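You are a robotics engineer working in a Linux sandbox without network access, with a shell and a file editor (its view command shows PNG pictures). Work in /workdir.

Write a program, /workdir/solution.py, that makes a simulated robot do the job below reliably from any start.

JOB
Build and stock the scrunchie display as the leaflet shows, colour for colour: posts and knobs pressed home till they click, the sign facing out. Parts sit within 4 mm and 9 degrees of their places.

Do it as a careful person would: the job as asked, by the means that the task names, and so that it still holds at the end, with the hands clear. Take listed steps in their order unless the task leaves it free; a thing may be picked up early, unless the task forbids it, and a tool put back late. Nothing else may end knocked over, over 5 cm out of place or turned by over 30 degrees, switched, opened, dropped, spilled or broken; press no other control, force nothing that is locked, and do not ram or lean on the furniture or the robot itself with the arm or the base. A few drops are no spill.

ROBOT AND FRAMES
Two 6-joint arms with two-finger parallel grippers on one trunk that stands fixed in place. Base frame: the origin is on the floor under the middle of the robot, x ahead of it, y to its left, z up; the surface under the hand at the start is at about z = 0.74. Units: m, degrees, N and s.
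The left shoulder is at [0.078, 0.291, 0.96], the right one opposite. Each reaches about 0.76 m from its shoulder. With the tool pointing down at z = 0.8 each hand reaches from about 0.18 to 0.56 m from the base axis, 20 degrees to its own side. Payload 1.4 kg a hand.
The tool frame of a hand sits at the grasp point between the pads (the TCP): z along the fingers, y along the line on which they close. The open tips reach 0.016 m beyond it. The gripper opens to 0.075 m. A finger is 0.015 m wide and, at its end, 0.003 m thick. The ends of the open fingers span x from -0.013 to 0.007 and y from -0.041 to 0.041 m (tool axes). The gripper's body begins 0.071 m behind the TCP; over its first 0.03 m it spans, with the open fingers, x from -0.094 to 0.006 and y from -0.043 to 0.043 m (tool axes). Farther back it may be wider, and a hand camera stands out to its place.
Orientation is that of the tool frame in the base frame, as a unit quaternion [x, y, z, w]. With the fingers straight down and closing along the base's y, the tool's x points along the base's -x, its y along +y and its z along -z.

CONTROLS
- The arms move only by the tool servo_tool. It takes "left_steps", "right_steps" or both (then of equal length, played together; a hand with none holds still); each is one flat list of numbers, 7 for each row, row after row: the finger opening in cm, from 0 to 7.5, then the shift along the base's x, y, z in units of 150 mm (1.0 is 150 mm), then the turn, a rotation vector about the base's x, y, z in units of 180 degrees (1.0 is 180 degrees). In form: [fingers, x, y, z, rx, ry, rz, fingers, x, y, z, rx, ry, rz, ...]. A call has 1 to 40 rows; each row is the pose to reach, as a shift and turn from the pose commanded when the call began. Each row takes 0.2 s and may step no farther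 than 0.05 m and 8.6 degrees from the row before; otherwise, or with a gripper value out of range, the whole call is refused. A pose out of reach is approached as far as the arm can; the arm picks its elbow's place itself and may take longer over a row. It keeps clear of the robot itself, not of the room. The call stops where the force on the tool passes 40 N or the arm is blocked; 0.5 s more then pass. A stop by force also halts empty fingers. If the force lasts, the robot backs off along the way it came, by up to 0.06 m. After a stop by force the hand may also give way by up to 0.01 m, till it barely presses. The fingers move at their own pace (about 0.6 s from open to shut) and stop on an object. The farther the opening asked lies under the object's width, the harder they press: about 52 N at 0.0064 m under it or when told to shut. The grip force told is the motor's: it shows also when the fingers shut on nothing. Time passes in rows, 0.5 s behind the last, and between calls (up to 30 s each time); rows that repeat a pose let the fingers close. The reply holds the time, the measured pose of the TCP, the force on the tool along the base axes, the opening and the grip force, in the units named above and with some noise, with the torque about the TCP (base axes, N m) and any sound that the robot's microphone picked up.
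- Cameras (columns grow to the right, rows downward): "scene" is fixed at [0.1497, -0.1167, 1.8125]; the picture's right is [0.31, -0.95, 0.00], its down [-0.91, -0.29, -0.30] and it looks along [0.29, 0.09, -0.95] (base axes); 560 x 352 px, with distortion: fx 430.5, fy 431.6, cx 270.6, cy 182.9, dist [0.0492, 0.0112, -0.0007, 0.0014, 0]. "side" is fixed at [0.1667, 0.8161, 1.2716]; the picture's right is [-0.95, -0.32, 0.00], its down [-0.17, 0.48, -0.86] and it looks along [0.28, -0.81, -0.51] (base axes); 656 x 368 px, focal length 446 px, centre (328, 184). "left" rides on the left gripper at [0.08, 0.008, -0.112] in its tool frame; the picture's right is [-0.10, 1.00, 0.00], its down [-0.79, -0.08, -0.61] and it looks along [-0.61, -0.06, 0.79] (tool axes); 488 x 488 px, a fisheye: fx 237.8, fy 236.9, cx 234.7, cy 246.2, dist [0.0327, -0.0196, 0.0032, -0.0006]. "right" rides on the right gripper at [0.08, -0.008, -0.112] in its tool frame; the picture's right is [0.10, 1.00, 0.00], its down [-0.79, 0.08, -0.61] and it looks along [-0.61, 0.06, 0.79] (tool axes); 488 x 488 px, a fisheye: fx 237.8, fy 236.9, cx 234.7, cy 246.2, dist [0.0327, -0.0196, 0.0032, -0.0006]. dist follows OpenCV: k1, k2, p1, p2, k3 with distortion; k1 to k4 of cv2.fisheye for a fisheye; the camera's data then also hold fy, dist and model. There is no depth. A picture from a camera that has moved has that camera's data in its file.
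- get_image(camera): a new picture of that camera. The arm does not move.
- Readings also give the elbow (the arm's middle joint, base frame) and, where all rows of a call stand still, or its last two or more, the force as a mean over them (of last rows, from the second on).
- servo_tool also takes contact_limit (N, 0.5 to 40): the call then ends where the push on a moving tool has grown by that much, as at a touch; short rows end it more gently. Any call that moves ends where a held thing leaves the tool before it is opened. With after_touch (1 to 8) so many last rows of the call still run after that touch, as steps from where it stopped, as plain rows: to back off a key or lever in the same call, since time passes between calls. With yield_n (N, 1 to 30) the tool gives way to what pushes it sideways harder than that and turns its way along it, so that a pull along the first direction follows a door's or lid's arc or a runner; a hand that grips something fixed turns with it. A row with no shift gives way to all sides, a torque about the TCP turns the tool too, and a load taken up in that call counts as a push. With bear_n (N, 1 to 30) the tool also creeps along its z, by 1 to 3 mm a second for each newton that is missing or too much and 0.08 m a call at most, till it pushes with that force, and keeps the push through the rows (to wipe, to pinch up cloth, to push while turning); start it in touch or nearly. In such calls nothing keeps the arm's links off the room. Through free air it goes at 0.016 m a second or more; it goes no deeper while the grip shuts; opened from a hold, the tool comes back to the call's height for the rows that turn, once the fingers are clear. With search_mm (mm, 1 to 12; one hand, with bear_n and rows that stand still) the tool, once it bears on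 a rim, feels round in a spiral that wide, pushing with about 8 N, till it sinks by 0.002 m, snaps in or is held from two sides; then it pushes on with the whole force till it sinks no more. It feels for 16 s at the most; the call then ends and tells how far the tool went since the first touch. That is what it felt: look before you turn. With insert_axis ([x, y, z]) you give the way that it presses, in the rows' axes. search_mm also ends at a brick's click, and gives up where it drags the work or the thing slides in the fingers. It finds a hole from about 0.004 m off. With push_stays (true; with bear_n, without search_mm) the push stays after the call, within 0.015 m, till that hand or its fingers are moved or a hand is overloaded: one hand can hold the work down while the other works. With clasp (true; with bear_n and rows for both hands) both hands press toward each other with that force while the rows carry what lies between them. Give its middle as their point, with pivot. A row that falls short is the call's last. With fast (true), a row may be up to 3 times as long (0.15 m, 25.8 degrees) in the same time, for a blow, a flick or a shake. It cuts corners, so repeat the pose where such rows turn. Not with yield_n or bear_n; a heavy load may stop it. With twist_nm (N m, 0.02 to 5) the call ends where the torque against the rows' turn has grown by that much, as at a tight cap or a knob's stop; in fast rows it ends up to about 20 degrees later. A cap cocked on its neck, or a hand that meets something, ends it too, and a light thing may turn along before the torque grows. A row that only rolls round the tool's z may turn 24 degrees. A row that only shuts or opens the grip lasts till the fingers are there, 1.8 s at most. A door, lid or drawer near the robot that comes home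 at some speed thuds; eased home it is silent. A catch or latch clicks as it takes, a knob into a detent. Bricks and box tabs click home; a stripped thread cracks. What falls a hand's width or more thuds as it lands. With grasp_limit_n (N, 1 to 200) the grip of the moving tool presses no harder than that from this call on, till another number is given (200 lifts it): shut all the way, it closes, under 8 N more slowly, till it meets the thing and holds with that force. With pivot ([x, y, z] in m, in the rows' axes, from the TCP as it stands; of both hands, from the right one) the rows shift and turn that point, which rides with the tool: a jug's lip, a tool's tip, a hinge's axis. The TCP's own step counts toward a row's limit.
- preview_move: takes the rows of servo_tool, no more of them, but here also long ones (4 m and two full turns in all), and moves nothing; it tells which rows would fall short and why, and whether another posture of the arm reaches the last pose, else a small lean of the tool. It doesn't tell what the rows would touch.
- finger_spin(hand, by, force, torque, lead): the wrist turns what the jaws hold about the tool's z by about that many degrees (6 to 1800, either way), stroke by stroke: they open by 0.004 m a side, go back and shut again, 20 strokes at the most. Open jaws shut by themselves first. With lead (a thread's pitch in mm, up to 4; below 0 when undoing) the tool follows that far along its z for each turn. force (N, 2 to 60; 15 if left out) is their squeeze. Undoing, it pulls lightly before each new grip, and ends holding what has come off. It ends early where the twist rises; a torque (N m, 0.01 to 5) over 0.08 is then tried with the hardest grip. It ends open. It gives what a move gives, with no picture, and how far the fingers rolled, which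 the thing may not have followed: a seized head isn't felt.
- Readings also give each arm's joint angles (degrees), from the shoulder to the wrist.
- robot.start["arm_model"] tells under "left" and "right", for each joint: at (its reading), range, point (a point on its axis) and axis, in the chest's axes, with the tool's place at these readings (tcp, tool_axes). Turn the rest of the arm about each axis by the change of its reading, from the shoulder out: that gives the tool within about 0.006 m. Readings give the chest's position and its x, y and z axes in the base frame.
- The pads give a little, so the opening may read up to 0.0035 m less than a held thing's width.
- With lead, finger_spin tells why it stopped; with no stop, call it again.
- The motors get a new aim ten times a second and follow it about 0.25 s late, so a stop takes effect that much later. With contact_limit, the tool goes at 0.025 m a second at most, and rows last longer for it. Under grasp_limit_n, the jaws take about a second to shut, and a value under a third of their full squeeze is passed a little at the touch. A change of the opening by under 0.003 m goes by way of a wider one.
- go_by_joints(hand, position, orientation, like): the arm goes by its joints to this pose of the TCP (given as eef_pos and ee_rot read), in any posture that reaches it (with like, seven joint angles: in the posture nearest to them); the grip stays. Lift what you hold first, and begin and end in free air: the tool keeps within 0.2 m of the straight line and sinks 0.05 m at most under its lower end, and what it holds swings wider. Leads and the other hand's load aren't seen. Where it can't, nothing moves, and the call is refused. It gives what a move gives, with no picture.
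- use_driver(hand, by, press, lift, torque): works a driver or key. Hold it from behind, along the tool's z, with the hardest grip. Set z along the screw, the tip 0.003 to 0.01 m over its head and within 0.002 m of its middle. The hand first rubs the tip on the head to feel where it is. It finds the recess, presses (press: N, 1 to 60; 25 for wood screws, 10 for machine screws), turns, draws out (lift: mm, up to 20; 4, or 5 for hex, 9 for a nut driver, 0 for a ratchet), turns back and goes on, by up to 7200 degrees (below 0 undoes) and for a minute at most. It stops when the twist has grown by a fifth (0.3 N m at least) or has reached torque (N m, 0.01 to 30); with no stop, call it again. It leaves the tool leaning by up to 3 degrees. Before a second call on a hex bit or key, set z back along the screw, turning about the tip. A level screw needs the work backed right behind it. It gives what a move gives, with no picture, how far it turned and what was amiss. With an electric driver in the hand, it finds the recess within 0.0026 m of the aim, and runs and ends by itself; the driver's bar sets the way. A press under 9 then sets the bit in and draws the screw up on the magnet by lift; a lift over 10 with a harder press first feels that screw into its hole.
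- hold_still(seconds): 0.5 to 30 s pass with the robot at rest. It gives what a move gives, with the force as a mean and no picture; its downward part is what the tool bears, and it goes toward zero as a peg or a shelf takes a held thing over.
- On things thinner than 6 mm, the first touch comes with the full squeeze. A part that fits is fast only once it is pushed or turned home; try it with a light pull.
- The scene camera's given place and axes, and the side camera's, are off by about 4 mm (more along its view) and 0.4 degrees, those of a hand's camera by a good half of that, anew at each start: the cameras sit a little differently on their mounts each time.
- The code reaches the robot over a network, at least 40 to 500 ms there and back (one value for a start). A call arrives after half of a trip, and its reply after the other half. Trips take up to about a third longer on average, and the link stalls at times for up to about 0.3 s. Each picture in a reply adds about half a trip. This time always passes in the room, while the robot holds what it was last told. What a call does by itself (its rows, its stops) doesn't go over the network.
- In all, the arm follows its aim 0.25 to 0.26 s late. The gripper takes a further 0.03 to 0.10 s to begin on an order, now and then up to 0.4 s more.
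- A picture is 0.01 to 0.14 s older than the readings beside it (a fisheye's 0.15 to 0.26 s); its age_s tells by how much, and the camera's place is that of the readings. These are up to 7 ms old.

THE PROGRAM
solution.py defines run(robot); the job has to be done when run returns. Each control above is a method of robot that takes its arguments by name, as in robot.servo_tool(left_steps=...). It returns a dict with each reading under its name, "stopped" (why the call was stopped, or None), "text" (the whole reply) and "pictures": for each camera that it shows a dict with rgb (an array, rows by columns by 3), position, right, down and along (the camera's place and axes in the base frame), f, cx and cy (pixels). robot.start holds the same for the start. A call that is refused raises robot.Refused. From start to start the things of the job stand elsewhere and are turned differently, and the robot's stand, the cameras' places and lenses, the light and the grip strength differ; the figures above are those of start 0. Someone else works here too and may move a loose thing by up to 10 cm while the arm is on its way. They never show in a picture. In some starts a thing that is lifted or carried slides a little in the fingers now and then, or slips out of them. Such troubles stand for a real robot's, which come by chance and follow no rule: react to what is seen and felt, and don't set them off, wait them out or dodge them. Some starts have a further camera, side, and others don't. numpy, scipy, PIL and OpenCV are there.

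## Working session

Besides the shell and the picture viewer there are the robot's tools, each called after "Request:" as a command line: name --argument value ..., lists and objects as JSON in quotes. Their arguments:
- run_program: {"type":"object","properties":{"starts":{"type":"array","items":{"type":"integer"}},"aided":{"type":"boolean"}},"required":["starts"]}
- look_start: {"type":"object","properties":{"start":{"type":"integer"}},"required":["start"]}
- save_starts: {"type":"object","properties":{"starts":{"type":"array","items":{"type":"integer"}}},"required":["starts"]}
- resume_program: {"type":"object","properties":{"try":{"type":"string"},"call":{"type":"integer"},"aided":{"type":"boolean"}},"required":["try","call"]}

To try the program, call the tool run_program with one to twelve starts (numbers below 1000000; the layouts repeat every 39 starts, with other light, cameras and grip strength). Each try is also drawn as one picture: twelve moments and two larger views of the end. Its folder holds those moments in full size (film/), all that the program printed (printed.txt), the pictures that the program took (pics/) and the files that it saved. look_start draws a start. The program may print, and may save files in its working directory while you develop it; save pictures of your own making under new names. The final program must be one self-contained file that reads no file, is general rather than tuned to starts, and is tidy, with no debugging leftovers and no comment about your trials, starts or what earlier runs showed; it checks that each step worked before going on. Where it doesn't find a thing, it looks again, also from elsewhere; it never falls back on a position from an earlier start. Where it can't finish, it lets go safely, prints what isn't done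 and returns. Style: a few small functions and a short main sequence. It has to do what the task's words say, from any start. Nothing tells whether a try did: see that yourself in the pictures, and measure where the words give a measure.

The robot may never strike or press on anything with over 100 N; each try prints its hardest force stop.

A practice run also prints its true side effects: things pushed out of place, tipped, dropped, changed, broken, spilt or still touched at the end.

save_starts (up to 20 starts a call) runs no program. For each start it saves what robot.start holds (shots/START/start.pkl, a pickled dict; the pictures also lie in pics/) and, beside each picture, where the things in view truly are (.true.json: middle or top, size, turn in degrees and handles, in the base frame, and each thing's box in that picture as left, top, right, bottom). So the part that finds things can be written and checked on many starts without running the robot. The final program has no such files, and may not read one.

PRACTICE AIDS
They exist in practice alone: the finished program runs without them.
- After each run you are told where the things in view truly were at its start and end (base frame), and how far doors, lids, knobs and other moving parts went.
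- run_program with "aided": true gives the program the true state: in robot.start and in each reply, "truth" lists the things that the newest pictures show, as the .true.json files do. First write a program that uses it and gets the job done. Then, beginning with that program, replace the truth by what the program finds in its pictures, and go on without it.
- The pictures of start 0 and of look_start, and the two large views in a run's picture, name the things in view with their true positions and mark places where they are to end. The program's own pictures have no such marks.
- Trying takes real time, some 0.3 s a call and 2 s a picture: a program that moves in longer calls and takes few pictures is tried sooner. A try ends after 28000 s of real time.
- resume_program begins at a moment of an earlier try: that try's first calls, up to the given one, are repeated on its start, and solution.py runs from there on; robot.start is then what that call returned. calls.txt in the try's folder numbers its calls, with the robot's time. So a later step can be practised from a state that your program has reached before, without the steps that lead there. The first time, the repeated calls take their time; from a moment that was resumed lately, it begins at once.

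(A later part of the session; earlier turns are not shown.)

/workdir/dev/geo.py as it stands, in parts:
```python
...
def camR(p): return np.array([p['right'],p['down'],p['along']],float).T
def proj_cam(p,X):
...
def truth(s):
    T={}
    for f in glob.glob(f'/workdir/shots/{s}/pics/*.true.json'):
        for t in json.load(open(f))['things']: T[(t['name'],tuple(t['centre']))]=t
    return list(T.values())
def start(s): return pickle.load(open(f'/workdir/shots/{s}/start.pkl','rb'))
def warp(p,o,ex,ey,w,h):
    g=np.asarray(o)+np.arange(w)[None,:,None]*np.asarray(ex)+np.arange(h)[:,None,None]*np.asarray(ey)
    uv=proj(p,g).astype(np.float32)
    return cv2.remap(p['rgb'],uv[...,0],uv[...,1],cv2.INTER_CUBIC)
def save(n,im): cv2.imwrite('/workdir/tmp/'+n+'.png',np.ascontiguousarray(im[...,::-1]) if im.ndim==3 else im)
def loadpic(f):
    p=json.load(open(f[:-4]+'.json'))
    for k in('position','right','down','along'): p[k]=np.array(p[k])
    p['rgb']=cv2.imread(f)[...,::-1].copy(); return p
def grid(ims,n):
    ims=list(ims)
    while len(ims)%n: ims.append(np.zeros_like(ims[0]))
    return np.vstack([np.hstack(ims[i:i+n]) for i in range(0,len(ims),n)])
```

View /workdir/tmp/a.png

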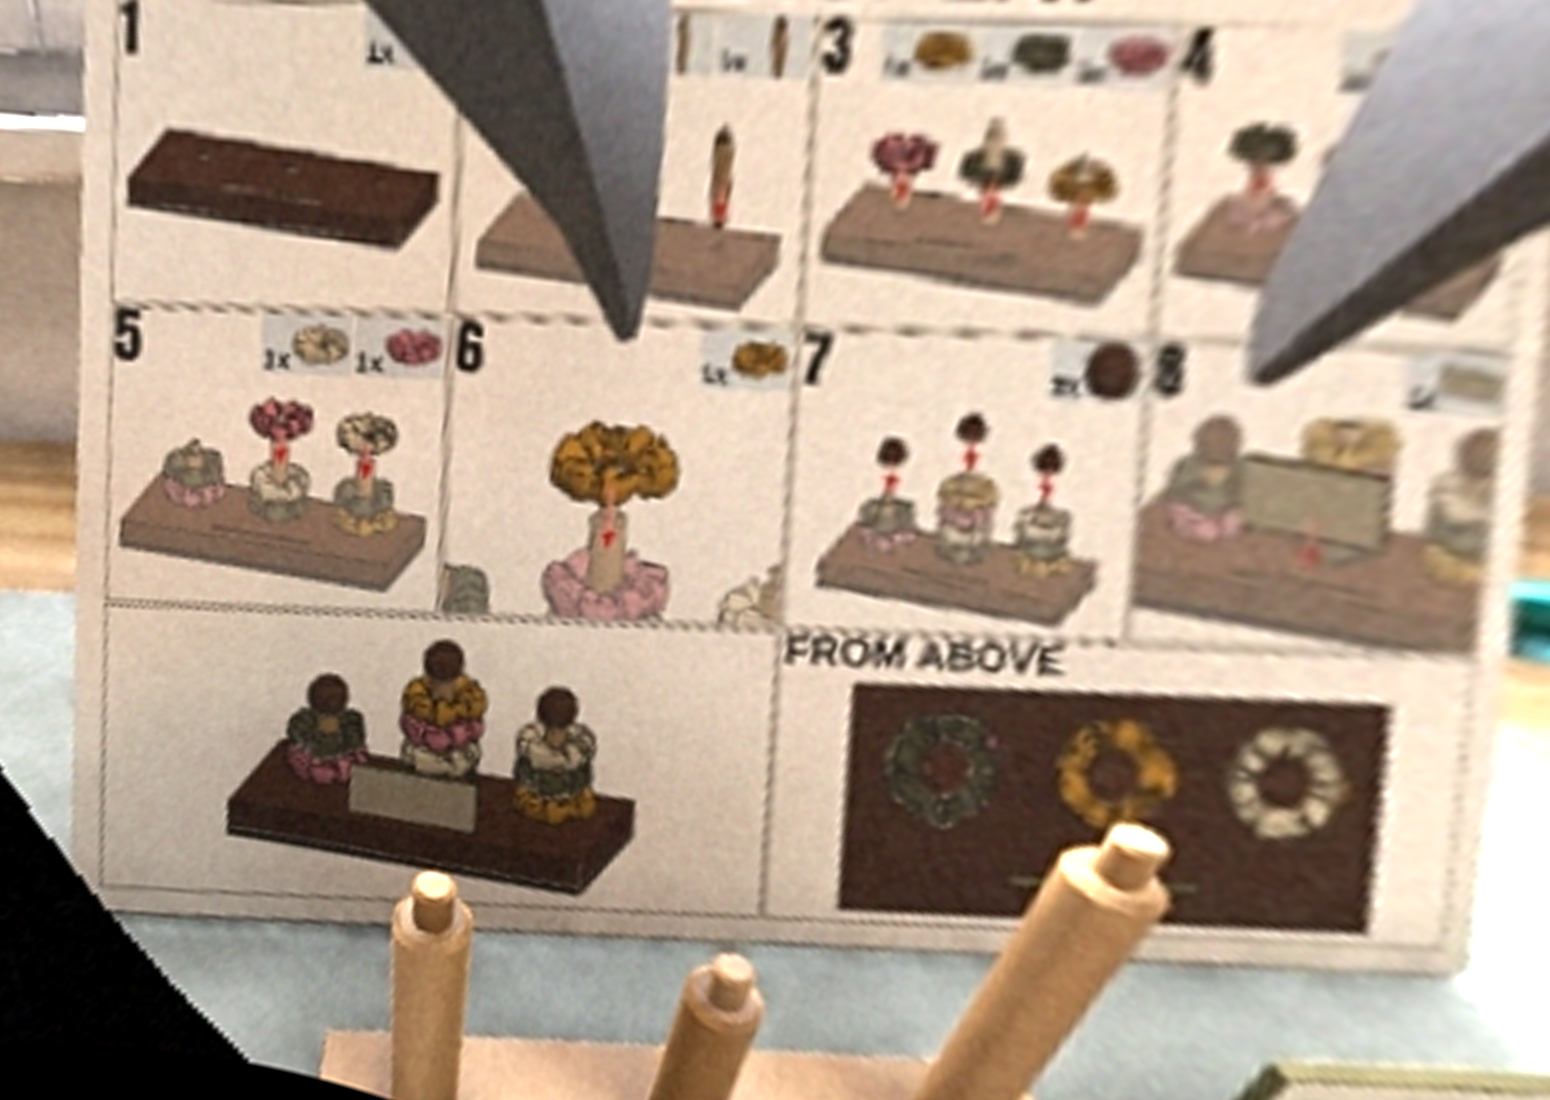

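View /workdir/tmp/b.png

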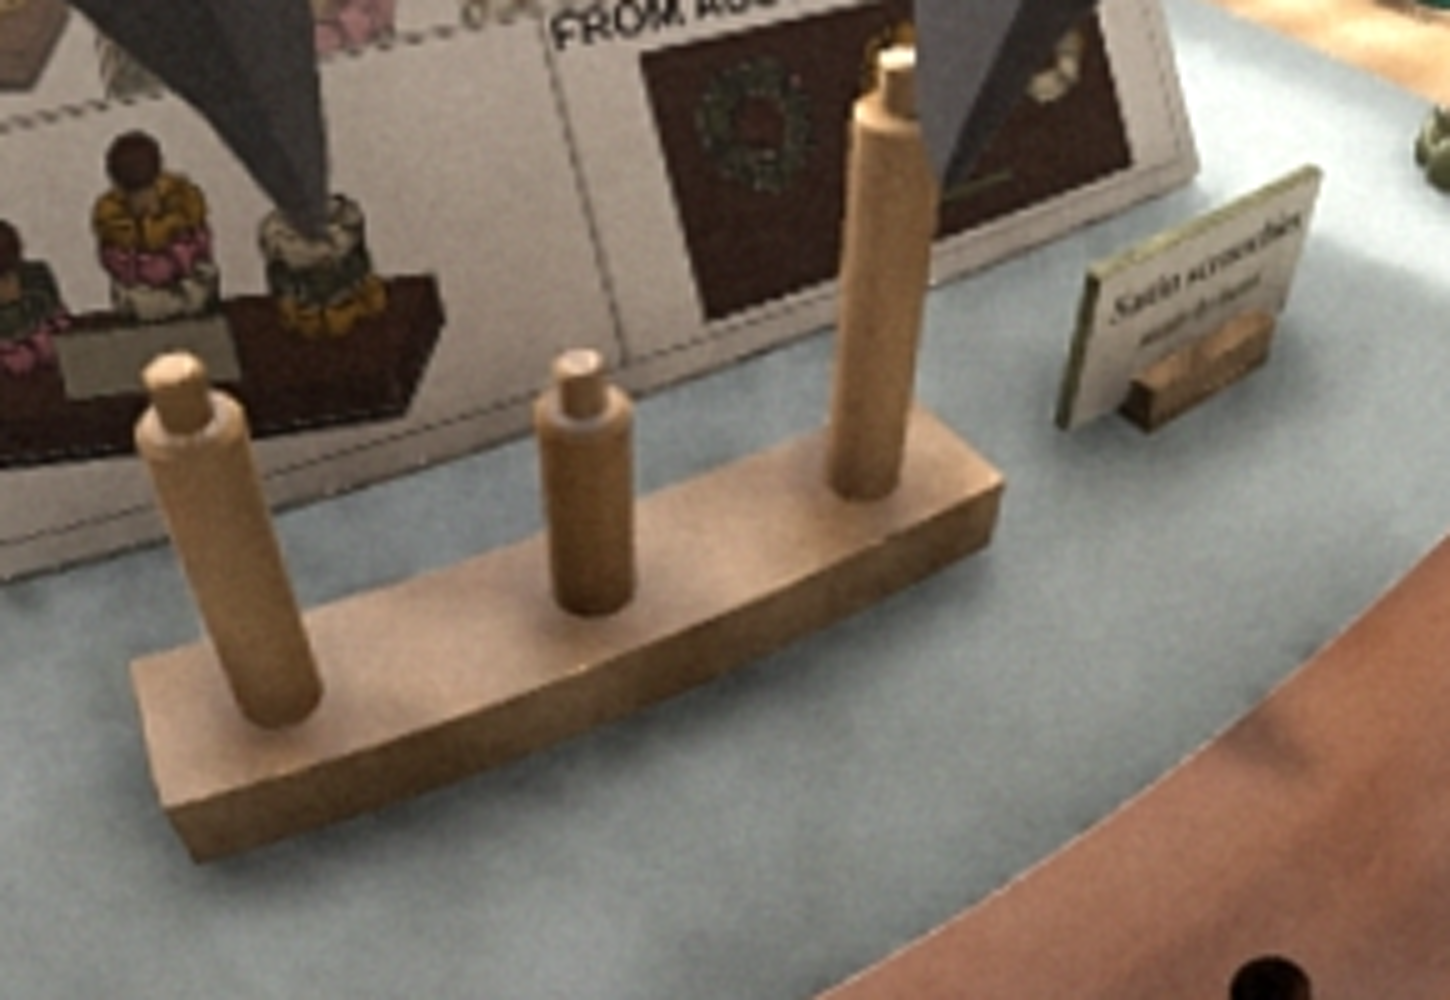

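View /workdir/tmp/c.png

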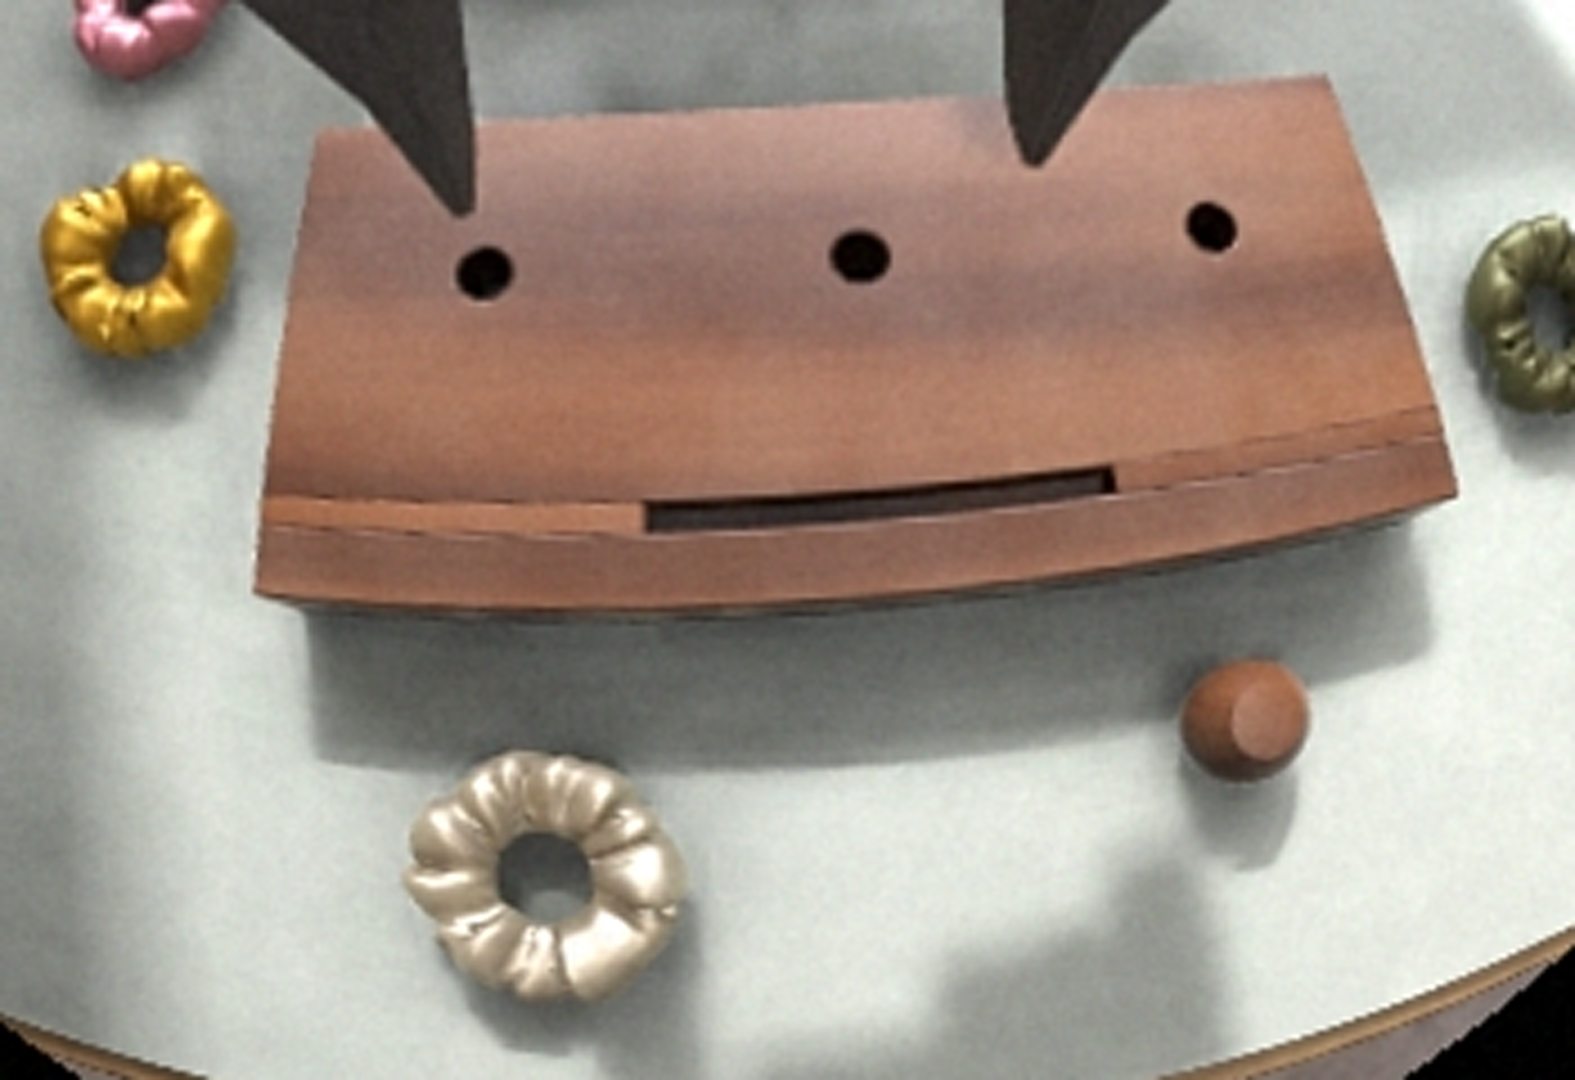

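```bash
cd /workdir/dev; cat > t1.py <<'E'
from geo import *
ims=[]
for s in [5,7,8,17]:
    d=start(s); T=truth(s); sp=[t for t in T if t['name']=='short post'][0]['centre']
    im=warp(d['pictures']['scene'],[sp[0]+0.35,sp[1]+0.55,0.752],[0,-0.0015,0],[-0.0015,0,0],800,520)
    for t in T:
        c=t['centre']; cv2.circle(im,(int((sp[1]+0.55-c[1])/0.0015),int((sp[0]+0.35-c[0])/0.0015)),2,(255,0,0),-1)
    ims.append(im)
save('a',grid(ims,2))
for s in (0,1,2):
  m=start(s)['arm_model']
  for h in ('left','right'):
    P=np.array(m[h]['point']); A=np.array(m[h]['axis']); print(m[h]['at'],np.linalg.norm(P[3]-P[1]),np.linalg.norm(P[4]-P[3]),np.linalg.norm(P[1,:2]-P[0,:2]),np.linalg.norm(np.cross(P[5]-P[4],A[5])),np.linalg.norm(np.array(m[h]['tcp'])-P[4]), np.degrees(np.arctan2(np.linalg.norm((P[3]-P[1])[:2]),(P[3]-P[1])[2])),np.degrees(np.arctan2(np.linalg.norm((P[4]-P[3])[:2]),(P[4]-P[3])[2])),P[0],start(s)['chest position'])
E
python3 t1.py
```

```text
[27.5, 9.47, 0.0, 94.44, 76.22, 90.28, 27.38] 0.2639894126664931 0.25230745133665794 0.019994499243541956 0.0740145808384699 0.2443155950814438 9.459090637685685 90.13625241714941 [ 0.06    0.3    -0.0409] [0.0001, -0.0, 0.9598]
[29.47, 13.18, 0.0, 89.32, 76.83, 90.13, 29.45] 0.26395249572603025 0.25225288898246534 0.020019240744843427 0.07396879468644735 0.24433544564798618 13.179624010329325 88.72793240377514 [ 0.06   -0.3    -0.0409] [0.0001, -0.0, 0.9598]
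[22.24, 1.72, 0.0, 92.77, 86.25, 90.14, 22.31] 0.2640179918111643 0.25220261695708074 0.02000024999843752 0.07399931845147965 0.2442905032947454 1.7130221469232794 80.73611920531991 [ 0.06    0.3    -0.0409] [0.0, -0.0001, 0.96]
[-20.6, 5.83, 0.0, 98.97, 74.93, 90.73, -20.37] 0.26396783895012665 0.25225215559039327 0.019967223141939404 0.07408863812233694 0.24425114124605435 5.835355516632049 91.02217039349478 [ 0.06   -0.3    -0.0409] [0.0, -0.0001, 0.96]
[28.03, 10.6, 0.0, 86.71, 82.52, 89.67, 27.83] 0.26400852258970736 0.2522046193074187 0.019952944644838752 0.07391405541319596 0.24426119216936612 10.60390357707267 83.55724451928211 [ 0.06    0.3    -0.0409] [-0.0002, -0.0, 0.9599]
[-26.41, 5.01, 0.0, 100.0, 74.43, 90.73, -26.29] 0.2640104732771032 0.25219978191901754 0.01999049774267765 0.07399203484703742 0.24419748155949522 5.014505179475325 91.24961159356724 [ 0.06   -0.3    -0.0409] [-0.0002, -0.0, 0.9599]
```

View /workdir/tmp/a.png

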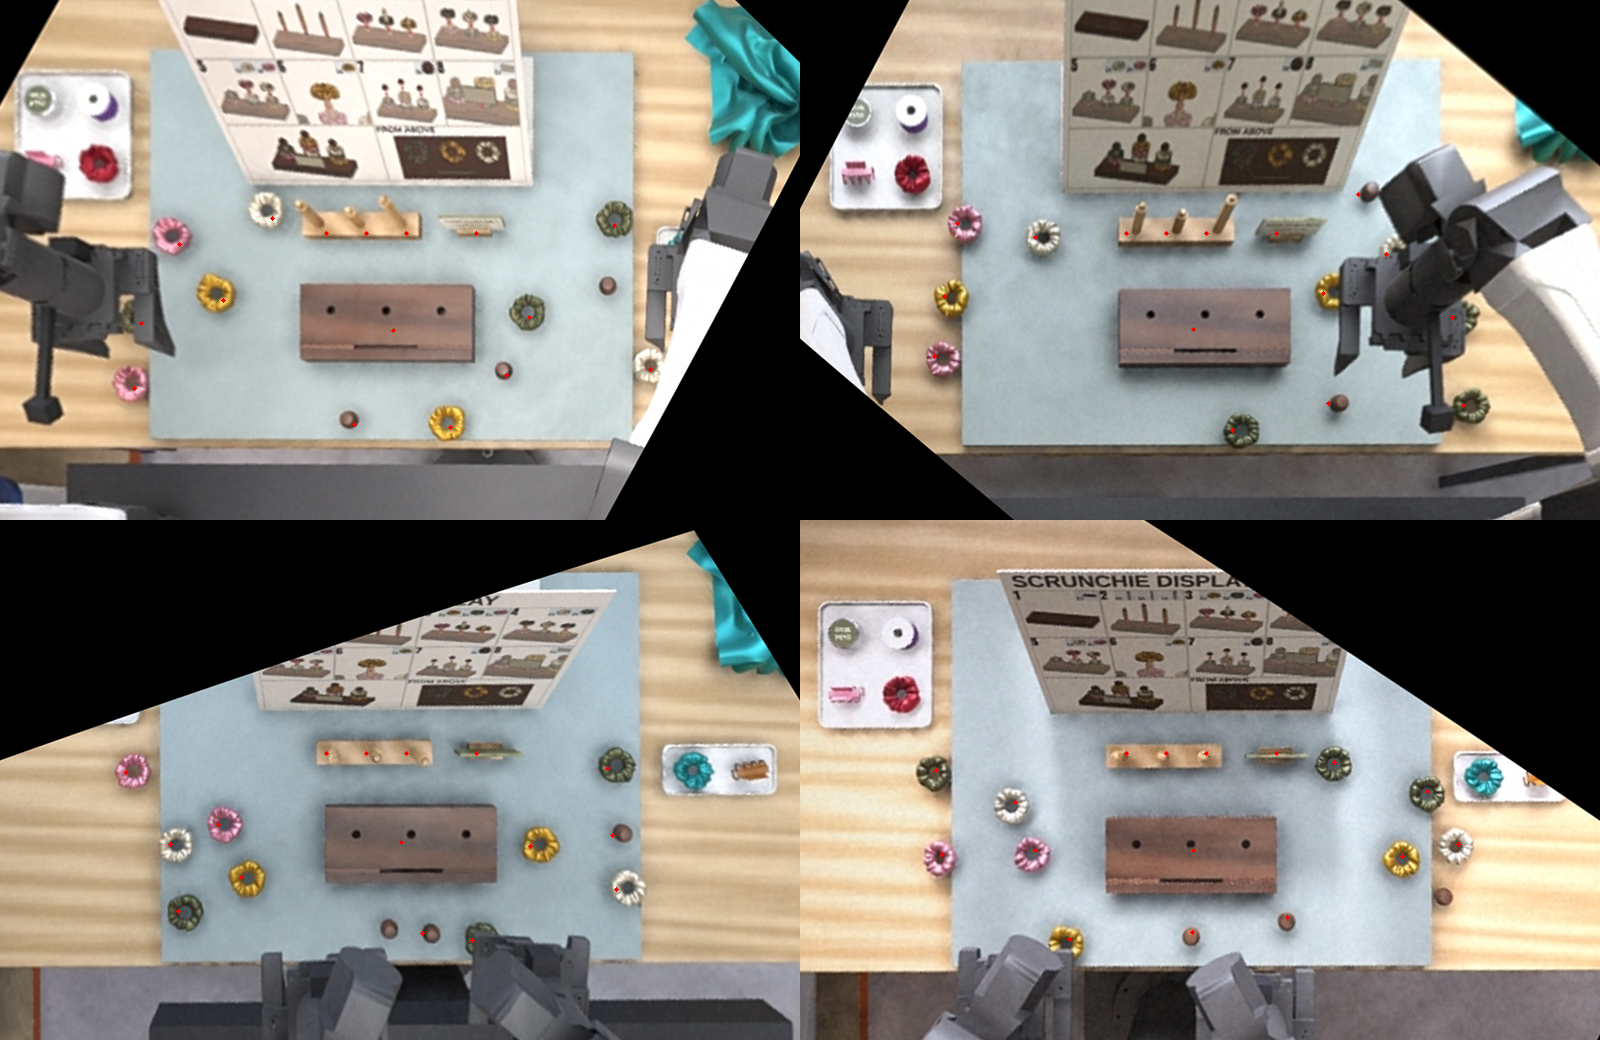

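```bash
cd /workdir/dev; cat > t2.py <<'E'
from geo import *
fs=sorted(glob.glob('../runs/004_start28/pics/*left.png'))
ims=[]
for f in [fs[i] for i in (2,4,8)]:
    p=loadpic(f); im=p['rgb'].astype(np.float32)+8
    w=np.log(im[...,0]/im[...,2]); w2=np.log(im[...,0]/im[...,1])
    ims+=[p['rgb'],np.repeat(np.clip(128+w*250,0,255).astype(np.uint8)[...,None],3,2),np.repeat(np.clip(128+w2*300,0,255).astype(np.uint8)[...,None],3,2)]
save('a',grid(ims,3))
ims=[]
for s in range(24):
    ims.append(cv2.resize(start(s)['pictures']['left' if s%2 else 'right']['rgb'][20:330],None,fx=0.75,fy=0.75,interpolation=cv2.INTER_AREA))
save('b',grid(ims,4))
E
python3 t2.py
```

```text
(no output)
```

View /workdir/tmp/a.png

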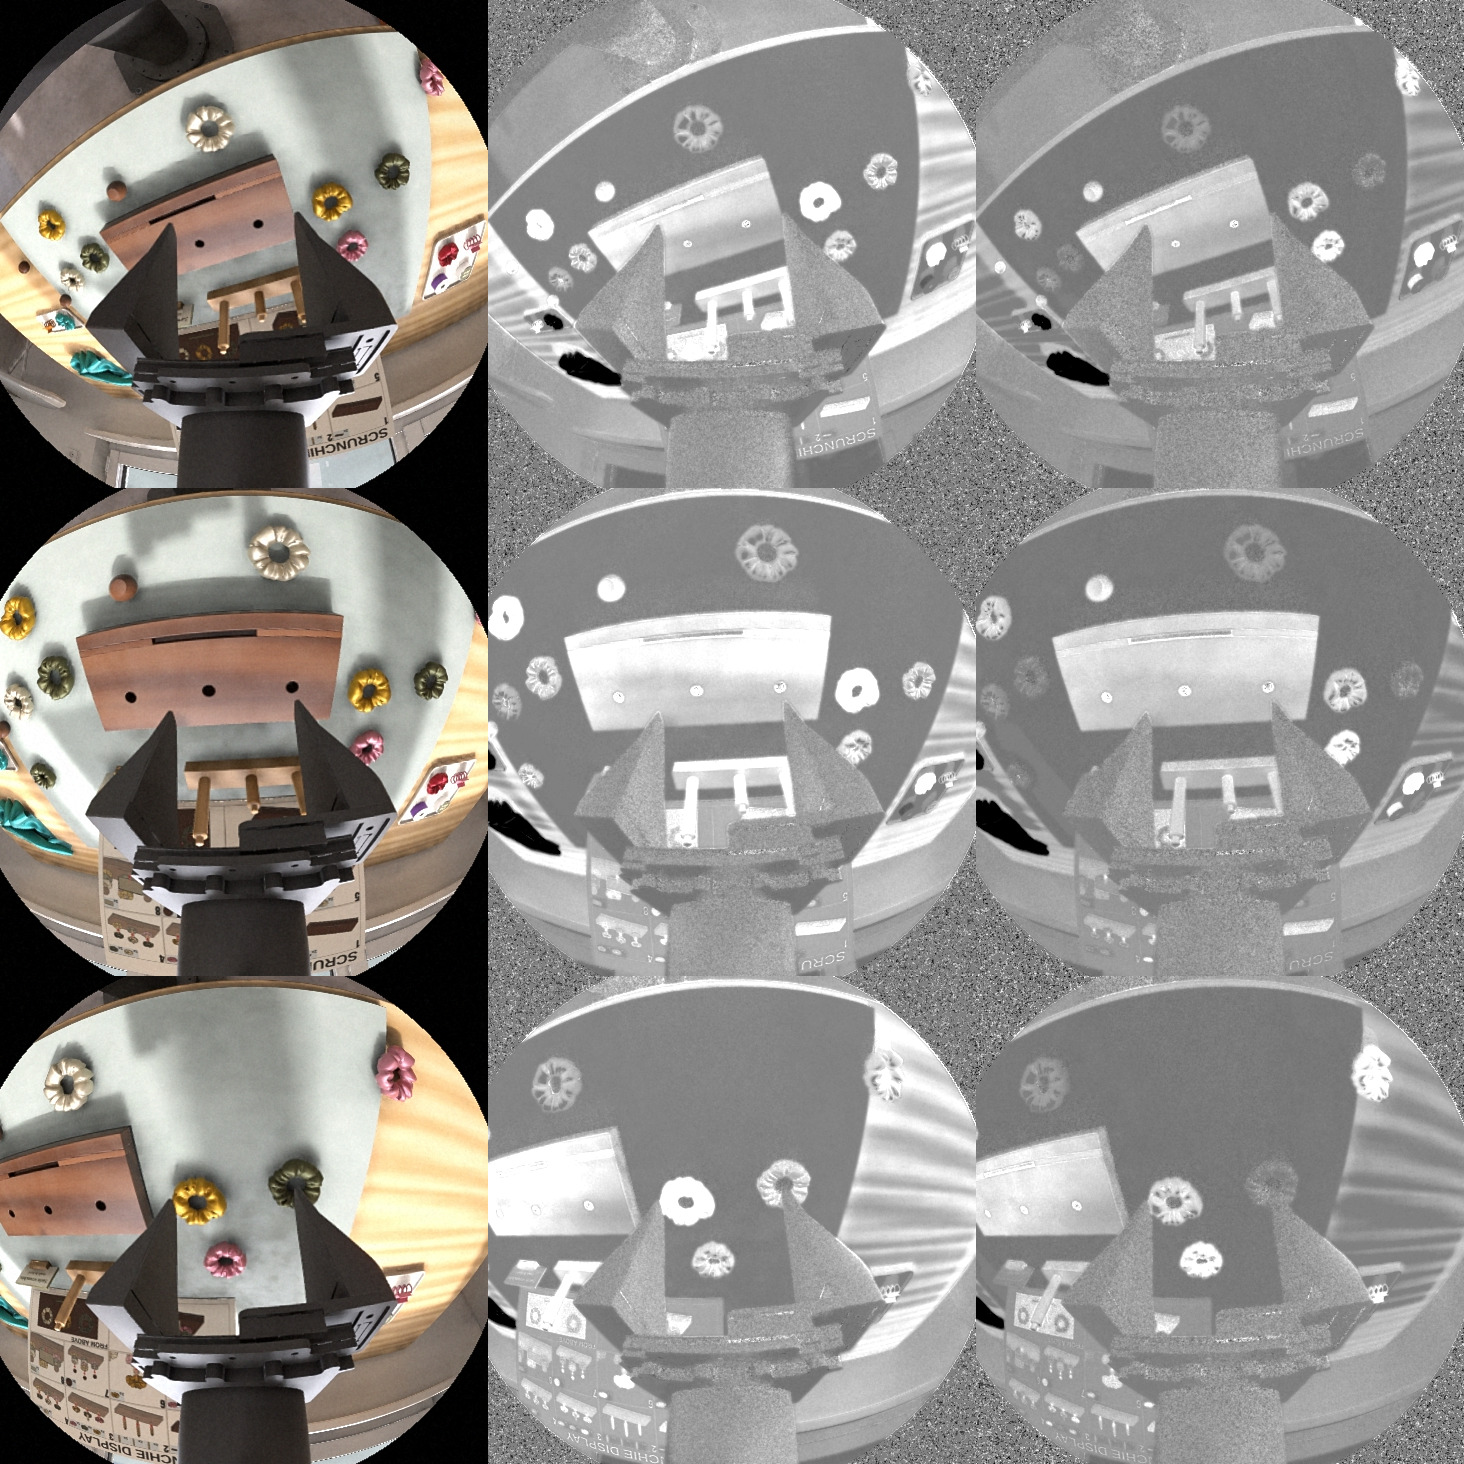

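View /workdir/tmp/b.png

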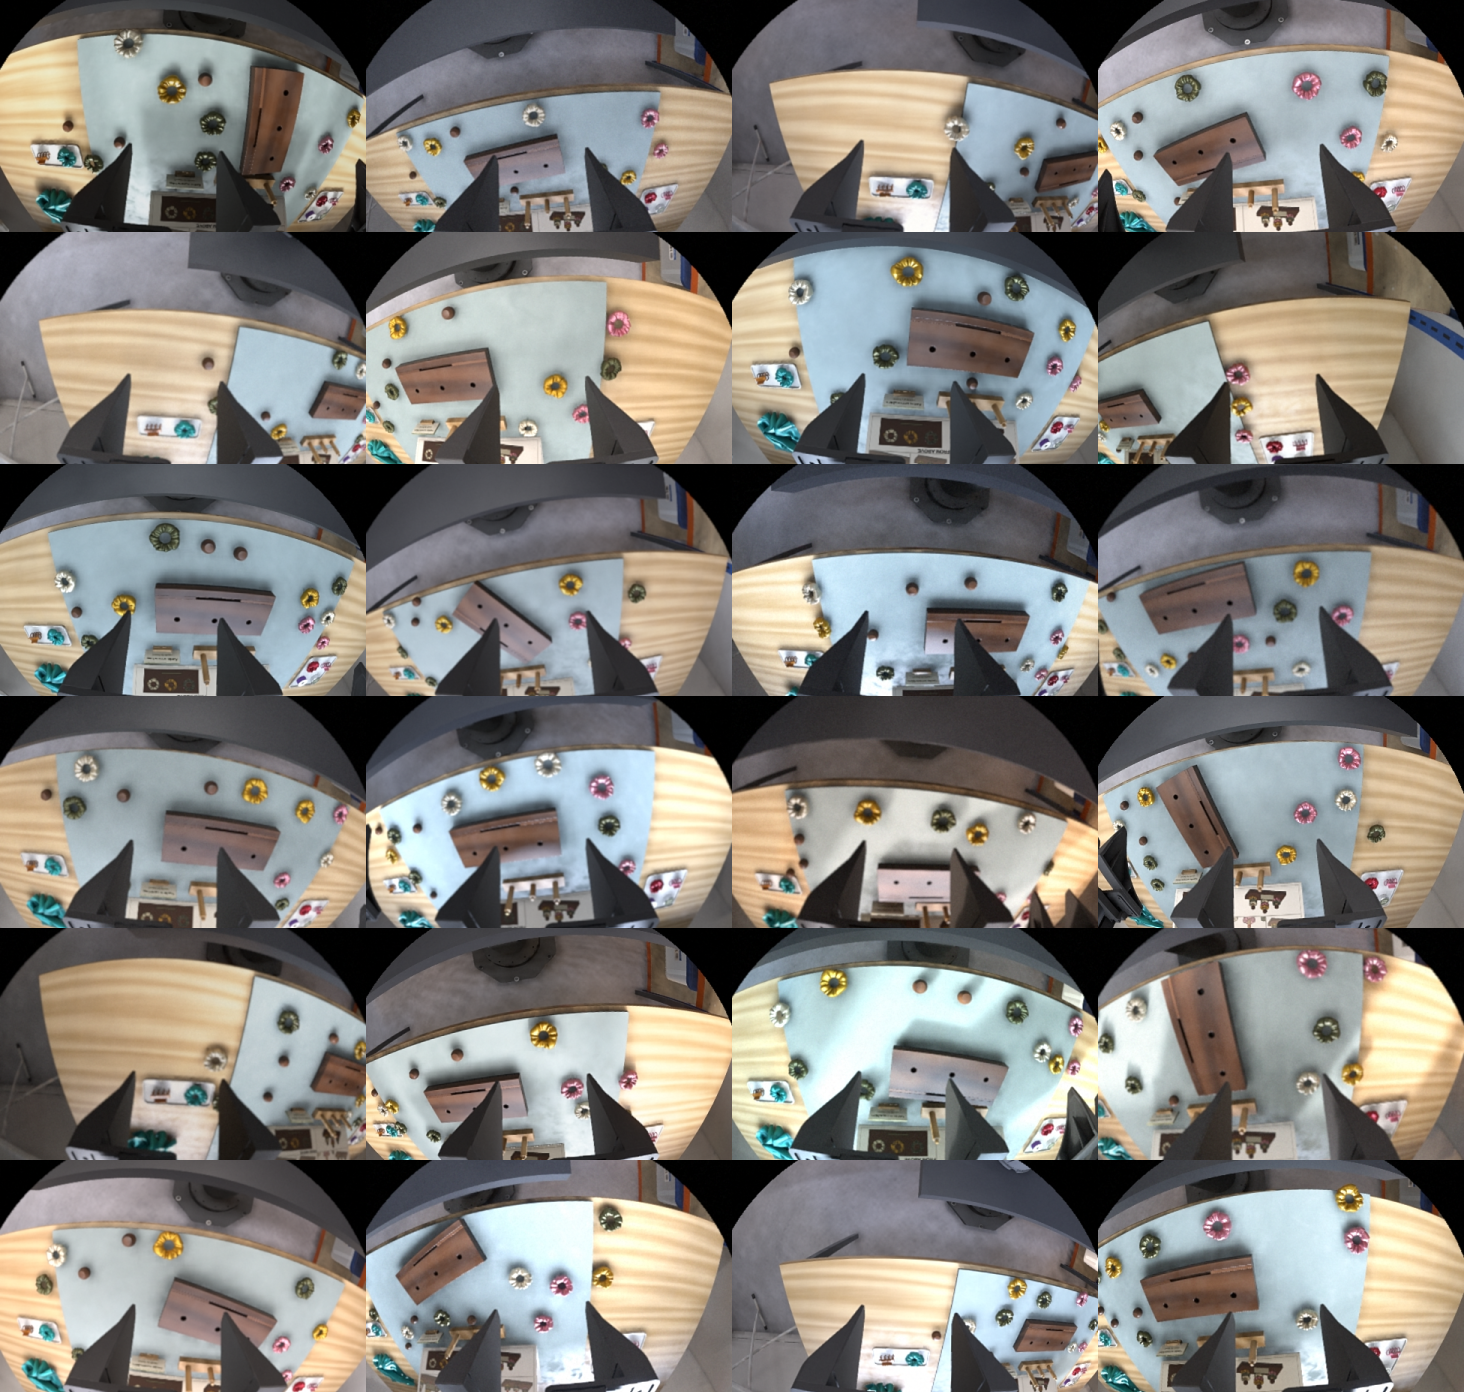

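```bash
cd /workdir/dev; cat > edge0.py <<'E'
from geo import *
from scipy.optimize import least_squares
from scipy.ndimage import map_coordinates, gaussian_filter1d
CAMP={'left':np.array([0.08,0.008,-0.112]),'right':np.array([0.08,-0.008,-0.112])}
def seg(a,b,n,out):
    t=(np.arange(n)+0.5)/n; a=np.array(a,float); b=np.array(b,float)
    return a+t[:,None]*(b-a), np.tile(out,(n,1)).astype(float)
def model(G,cam):
    """points, outward normals, kind (0: warm outside,1: warm inside,2: dark inside, 3: dark outside)"""
    out=[]
    x0,y0,y1=G['x0'],G['y0'],G['y1']
    for a,b,n in [((x0,y0),(x0,y1),(-1,0)),((x0,y0),(x0+.58,y0),(0,-1)),((x0,y1),(x0+.58,y1),(0,1))]:
        z=0.74 if np.dot(cam[:2]-a,n)>0 else 0.752
        out.append((*seg((*a,z),(*b,z),60,(*n,0)),0))
    out.append((*seg((G['tx'],-.6,.74),(G['tx'],.7,.74),60,(-1,0,0)),1))
    R=Rot.from_euler('z',G['yaw'],degrees=True).as_matrix(); o=np.array([G['px'],G['py'],0.78]); c=(cam-o)@R
    L=[]
    for a,b,n,k in [((-.125,-.055),(.125,-.055),(0,-1),40),((-.125,.055),(.125,.055),(0,1),40),((-.125,-.055),(-.125,.055),(-1,0),20),((.125,-.055),(.125,.055),(1,0),20)]:
        L.append((*seg((*a,0),(*b,0),k,(*n,0)),3 if np.dot(c[:2]-a,n)>0 else 1))
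    t=np.arange(12)*np.pi/6; n=np.c_[np.cos(t),np.sin(t),0*t]
    for k in(-1,0,1): L.append((n*G['hr']+[k*G['hx'],G['hy'],0],n,2))
    sx,sw,sy=G['sx'],G['sw'],G['sy']
    for a,b,n,k in [((-sx,sy-sw),(sx,sy-sw),(0,-1),12),((-sx,sy+sw),(sx,sy+sw),(0,1),12),((-sx,sy-sw/2),(-sx,sy+sw/2),(-1,0),2),((sx,sy-sw/2),(sx,sy+sw/2),(1,0),2)]:
        L.append((*seg((*a,0),(*b,0),k,(*n,0)),2))
    out+=[(P@R.T+o,N@R.T,k) for P,N,k in L]
    return np.vstack([o[0] for o in out]),np.vstack([o[1] for o in out]),np.concatenate([[o[2]]*len(o[0]) for o in out])
def gmask(p):
    m=np.zeros((488,488),np.uint8)
    cv2.fillPoly(m,[np.array([[165,212],[182,212],[186,335],[295,325],[288,203],[305,203],[405,325],[400,488],[80,488],[75,325]])],1)
    yy,xx=np.mgrid[:488,:488]; m[np.hypot(xx-p['cx'],yy-p['cy'])>255]=1
    return m
def pj(p,pos,R,X): return proj_cam(p,(X-pos)@R)
def match(p,pos,R,P,N,K,L,mask):
    T=np.cross([0,0,1],N); uv=pj(p,pos,R,P); t=pj(p,pos,R,P+T*1e-4)-uv; t/=np.linalg.norm(t,axis=1)[:,None]
    n=np.c_[t[:,1],-t[:,0]]; n*=np.sign(np.sum(n*(pj(p,pos,R,P+N*1e-4)-uv),1))[:,None]
    s=np.arange(-L-3,L+3.01,0.5)
    g=(uv[:,None]+s[None,:,None]*n[:,None]).astype(np.float32)
    im=p['rgb'].astype(np.float32)
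    pr=sum(cv2.remap(im,(g[...,0]+k*t[:,:1]).astype(np.float32),(g[...,1]+k*t[:,1:]).astype(np.float32),cv2.INTER_LINEAR) for k in(-1,0,1))/3
    bad=cv2.remap(mask,g[...,0],g[...,1],cv2.INTER_NEAREST,borderValue=1)
    lg=np.log(pr+10); warm=lg[...,0]-0.6*lg[...,1]-0.4*lg[...,2]; lum=lg.mean(2)
    f=np.where((K<2)[:,None],warm*3,lum)*np.array([1,-1,1,-1])[K][:,None]
    d=gaussian_filter1d(f,2,axis=1,order=1)*2
    d[cv2.dilate(bad,np.ones((1,9)))>0]=0; d[:,:6]=0; d[:,-6:]=0
    i=np.argmax(d*np.exp(-0.5*(s/(1.0*L))**2),1); sc=d[np.arange(len(i)),i]
    a=np.arange(len(i)); lo=pr[a,np.clip(i-5,0,len(s)-1)]; hi=pr[a,np.clip(i+5,0,len(s)-1)]
    q=gaussian_filter1d(np.einsum('nsc,nc->ns',pr,hi-lo),1.5,axis=1,order=1)
    q=np.where(abs(np.arange(len(s))-i[:,None])<=4,q,-1e9); j=np.clip(np.argmax(q,1),1,len(s)-2)
    A,B,C=q[a,j-1],q[a,j],q[a,j+1]; ok=(sc>0.05)&(A>-1e8)&(C>-1e8)
    off=s[j]+0.5*0.5*(A-C)/np.minimum(A-2*B+C,-1e-6)
    return uv+off[:,None]*n,n,ok
def fit(p,tcp,G,x0=None):
    pos0,R0=p['position'],camR(p); mask=gmask(p)
    def pose(x):
        D=Rot.from_rotvec(x[3:]).as_matrix(); return tcp+D@(pos0-tcp)+x[:3],D@R0
    x=np.zeros(6) if x0 is None else x0
    for L in(24,16,10,6,3,3):
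        pos,R=pose(x); P,N,K=model(G,pos); m,n,ok=match(p,pos,R,P,N,K,L,mask)
        if L>8: ok&=K<2
        def res(x): return np.r_[np.sum((pj(p,*pose(x),P[ok])-m[ok])*n[ok],1),x[:3]/(0.003 if L>8 else 0.03)]
        r=least_squares(res,x,loss='cauchy',f_scale=L/6,x_scale=[.001]*3+[.005]*3); x=r.x
    return x,pose,(m,n,ok),r
def draw(p,pos,R,P,m,ok,z=2):
    im=cv2.resize(p['rgb'],None,fx=z,fy=z,interpolation=cv2.INTER_CUBIC)
    for u,o in zip(pj(p,pos,R,P),ok): cv2.circle(im,(int((u[0]+.5)*z*8-4),int((u[1]+.5)*z*8-4)),10,(0,255,0) if o else (255,0,0),-1,cv2.LINE_AA,3)
    return im
G0=dict(x0=0.257,y0=-0.33,y1=0.39,tx=0.247,px=0.422,py=0.03,yaw=-90,hr=0.006,hx=0.08,hy=0.016,sx=0.046,sw=0.003,sy=-0.037)
def runpics(d,h):
    LOG=pickle.load(open(d+'/log.pkl','rb')); out=[]; last=None
    fs=sorted(glob.glob(d+f'/pics/*{h}.png'))[1:]
    for name,k,o in LOG:
        if 'left_eef_pos' in o: last=o
        if name=='get_image' and k['camera']==h: out.append((loadpic(fs[len(out)]),last))
    return out
if __name__=='__main__':
    D=runpics('../runs/004_start28','left'); G=dict(G0); keys=[k for k in G if k not in('px','py','yaw')]
    for it in range(3):
        F=[fit(p,np.array(o['left_eef_pos']),G) for p,o in D]
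        def res(v):
            g=dict(G,**dict(zip(keys,v))); r=[]
            for i,((p,o),(x,pose,(m,n,ok),_)) in enumerate(zip(D,F)):
                pos,R=pose(v[len(keys)+6*i:][:6]); P=model(g,pose(x)[0])[0]; r.append(np.sum((pj(p,pos,R,P[ok])-m[ok])*n[ok],1))
            return np.concatenate(r)
        r=least_squares(res,np.r_[[G[k] for k in keys],np.concatenate([f[0] for f in F])],loss='cauchy',f_scale=0.5,x_scale=0.001)
        G.update(zip(keys,r.x)); print({k:round(float(G[k]),4) for k in keys},np.median(abs(r.fun)))
    ims=[]
    for (p,o) in D:
        x,pose,(m,n,ok),r=fit(p,np.array(o['left_eef_pos']),G)
        sd=np.sqrt(np.diag(np.linalg.inv(r.jac.T@r.jac)))*0.5
        print(np.round(x[:3]*1000,1),np.round(np.degrees(x[3:]),2),ok.sum(),np.round(np.median(abs(r.fun)),2),np.round(sd[:3]*1000,1),o['left_joint angles'])
        ims.append(draw(p,*pose(x),model(G,pose(x)[0])[0],m,ok)[:650])
    save('a',grid([ims[i] for i in(1,3,4,7)],2))
E
time python3 edge0.py
```

```text
{'x0': 0.2521, 'y0': -0.3302, 'y1': 0.3919, 'tx': 0.2407, 'hr': 0.0061, 'hx': 0.0801, 'hy': 0.016, 'sx': 0.046, 'sw': 0.003, 'sy': -0.0373} 0.16244422461527447
{'x0': 0.2521, 'y0': -0.3299, 'y1': 0.3919, 'tx': 0.2406, 'hr': 0.0061, 'hx': 0.0801, 'hy': 0.0159, 'sx': 0.046, 'sw': 0.003, 'sy': -0.0373} 0.15374651911452974
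{'x0': 0.2521, 'y0': -0.3299, 'y1': 0.3919, 'tx': 0.2406, 'hr': 0.0061, 'hx': 0.0802, 'hy': 0.0159, 'sx': 0.046, 'sw': 0.003, 'sy': -0.0373} 0.15239407440771058
[ 0.2  6.5 -2.6] [1.01 1.49 3.64] 281 0.21 [0.4 0.4 0.3] [26.4, 8.0, 0.0, 96.3, 75.7, 89.5, 26.5]
[ 0.7  6.4 -3.6] [1.36 1.24 3.77] 291 0.15 [0.2 0.2 0.2] [32.0, 29.7, 0.0, 80.4, 70.0, 90.0, 12.4]
[ 1.1  6.3 -4.2] [1.34 1.16 3.78] 240 0.13 [0.1 0.1 0.1] [34.4, 52.8, 0.0, 50.5, 76.1, 90.0, 4.2]
[ 0.5  5.  -4.6] [1.42 1.31 3.44] 258 0.14 [0.1 0.1 0.1] [32.0, 51.3, 0.0, 54.7, 74.8, 89.7, 31.5]
[-0.5  3.6 -6.1] [0.11 2.1  3.28] 212 0.2 [0.1 0.2 0.1] [27.7, 44.1, 0.0, 61.8, 54.3, 92.5, 7.5]
[-0.2  3.4 -7.4] [-0.44  2.55  3.05] 117 0.2 [0.2 0.3 0.2] [25.6, 43.3, 0.0, 67.9, 38.8, 90.6, 0.6]
[ 29.1   1.2 -16.8] [-2.21  3.73  1.  ] 31 0.12 [12.6 15.1  6.5] [23.5, 32.7, 0.0, 78.5, 18.9, 88.3, -0.9]
[-0.5  1.9 -2.3] [0.35 1.34 3.4 ] 217 0.13 [0.2 0.2 0.1] [7.6, 29.7, 0.0, 95.7, 53.4, 89.9, 7.2]
[-1.6  1.8 -2.5] [0.08 1.47 3.6 ] 202 0.15 [0.3 0.3 0.3] [-0.2, 11.3, 0.0, 124.1, 45.6, 90.2, 0.2]
[ 2.5  8.4 -6.5] [1.9  0.76 3.8 ] 190 0.11 [0.2 0.2 0.1] [52.5, 70.8, 0.0, 21.3, 86.8, 90.2, 5.1]
real	3m3.201s
user	4m1.749s
sys	0m0.359s
```

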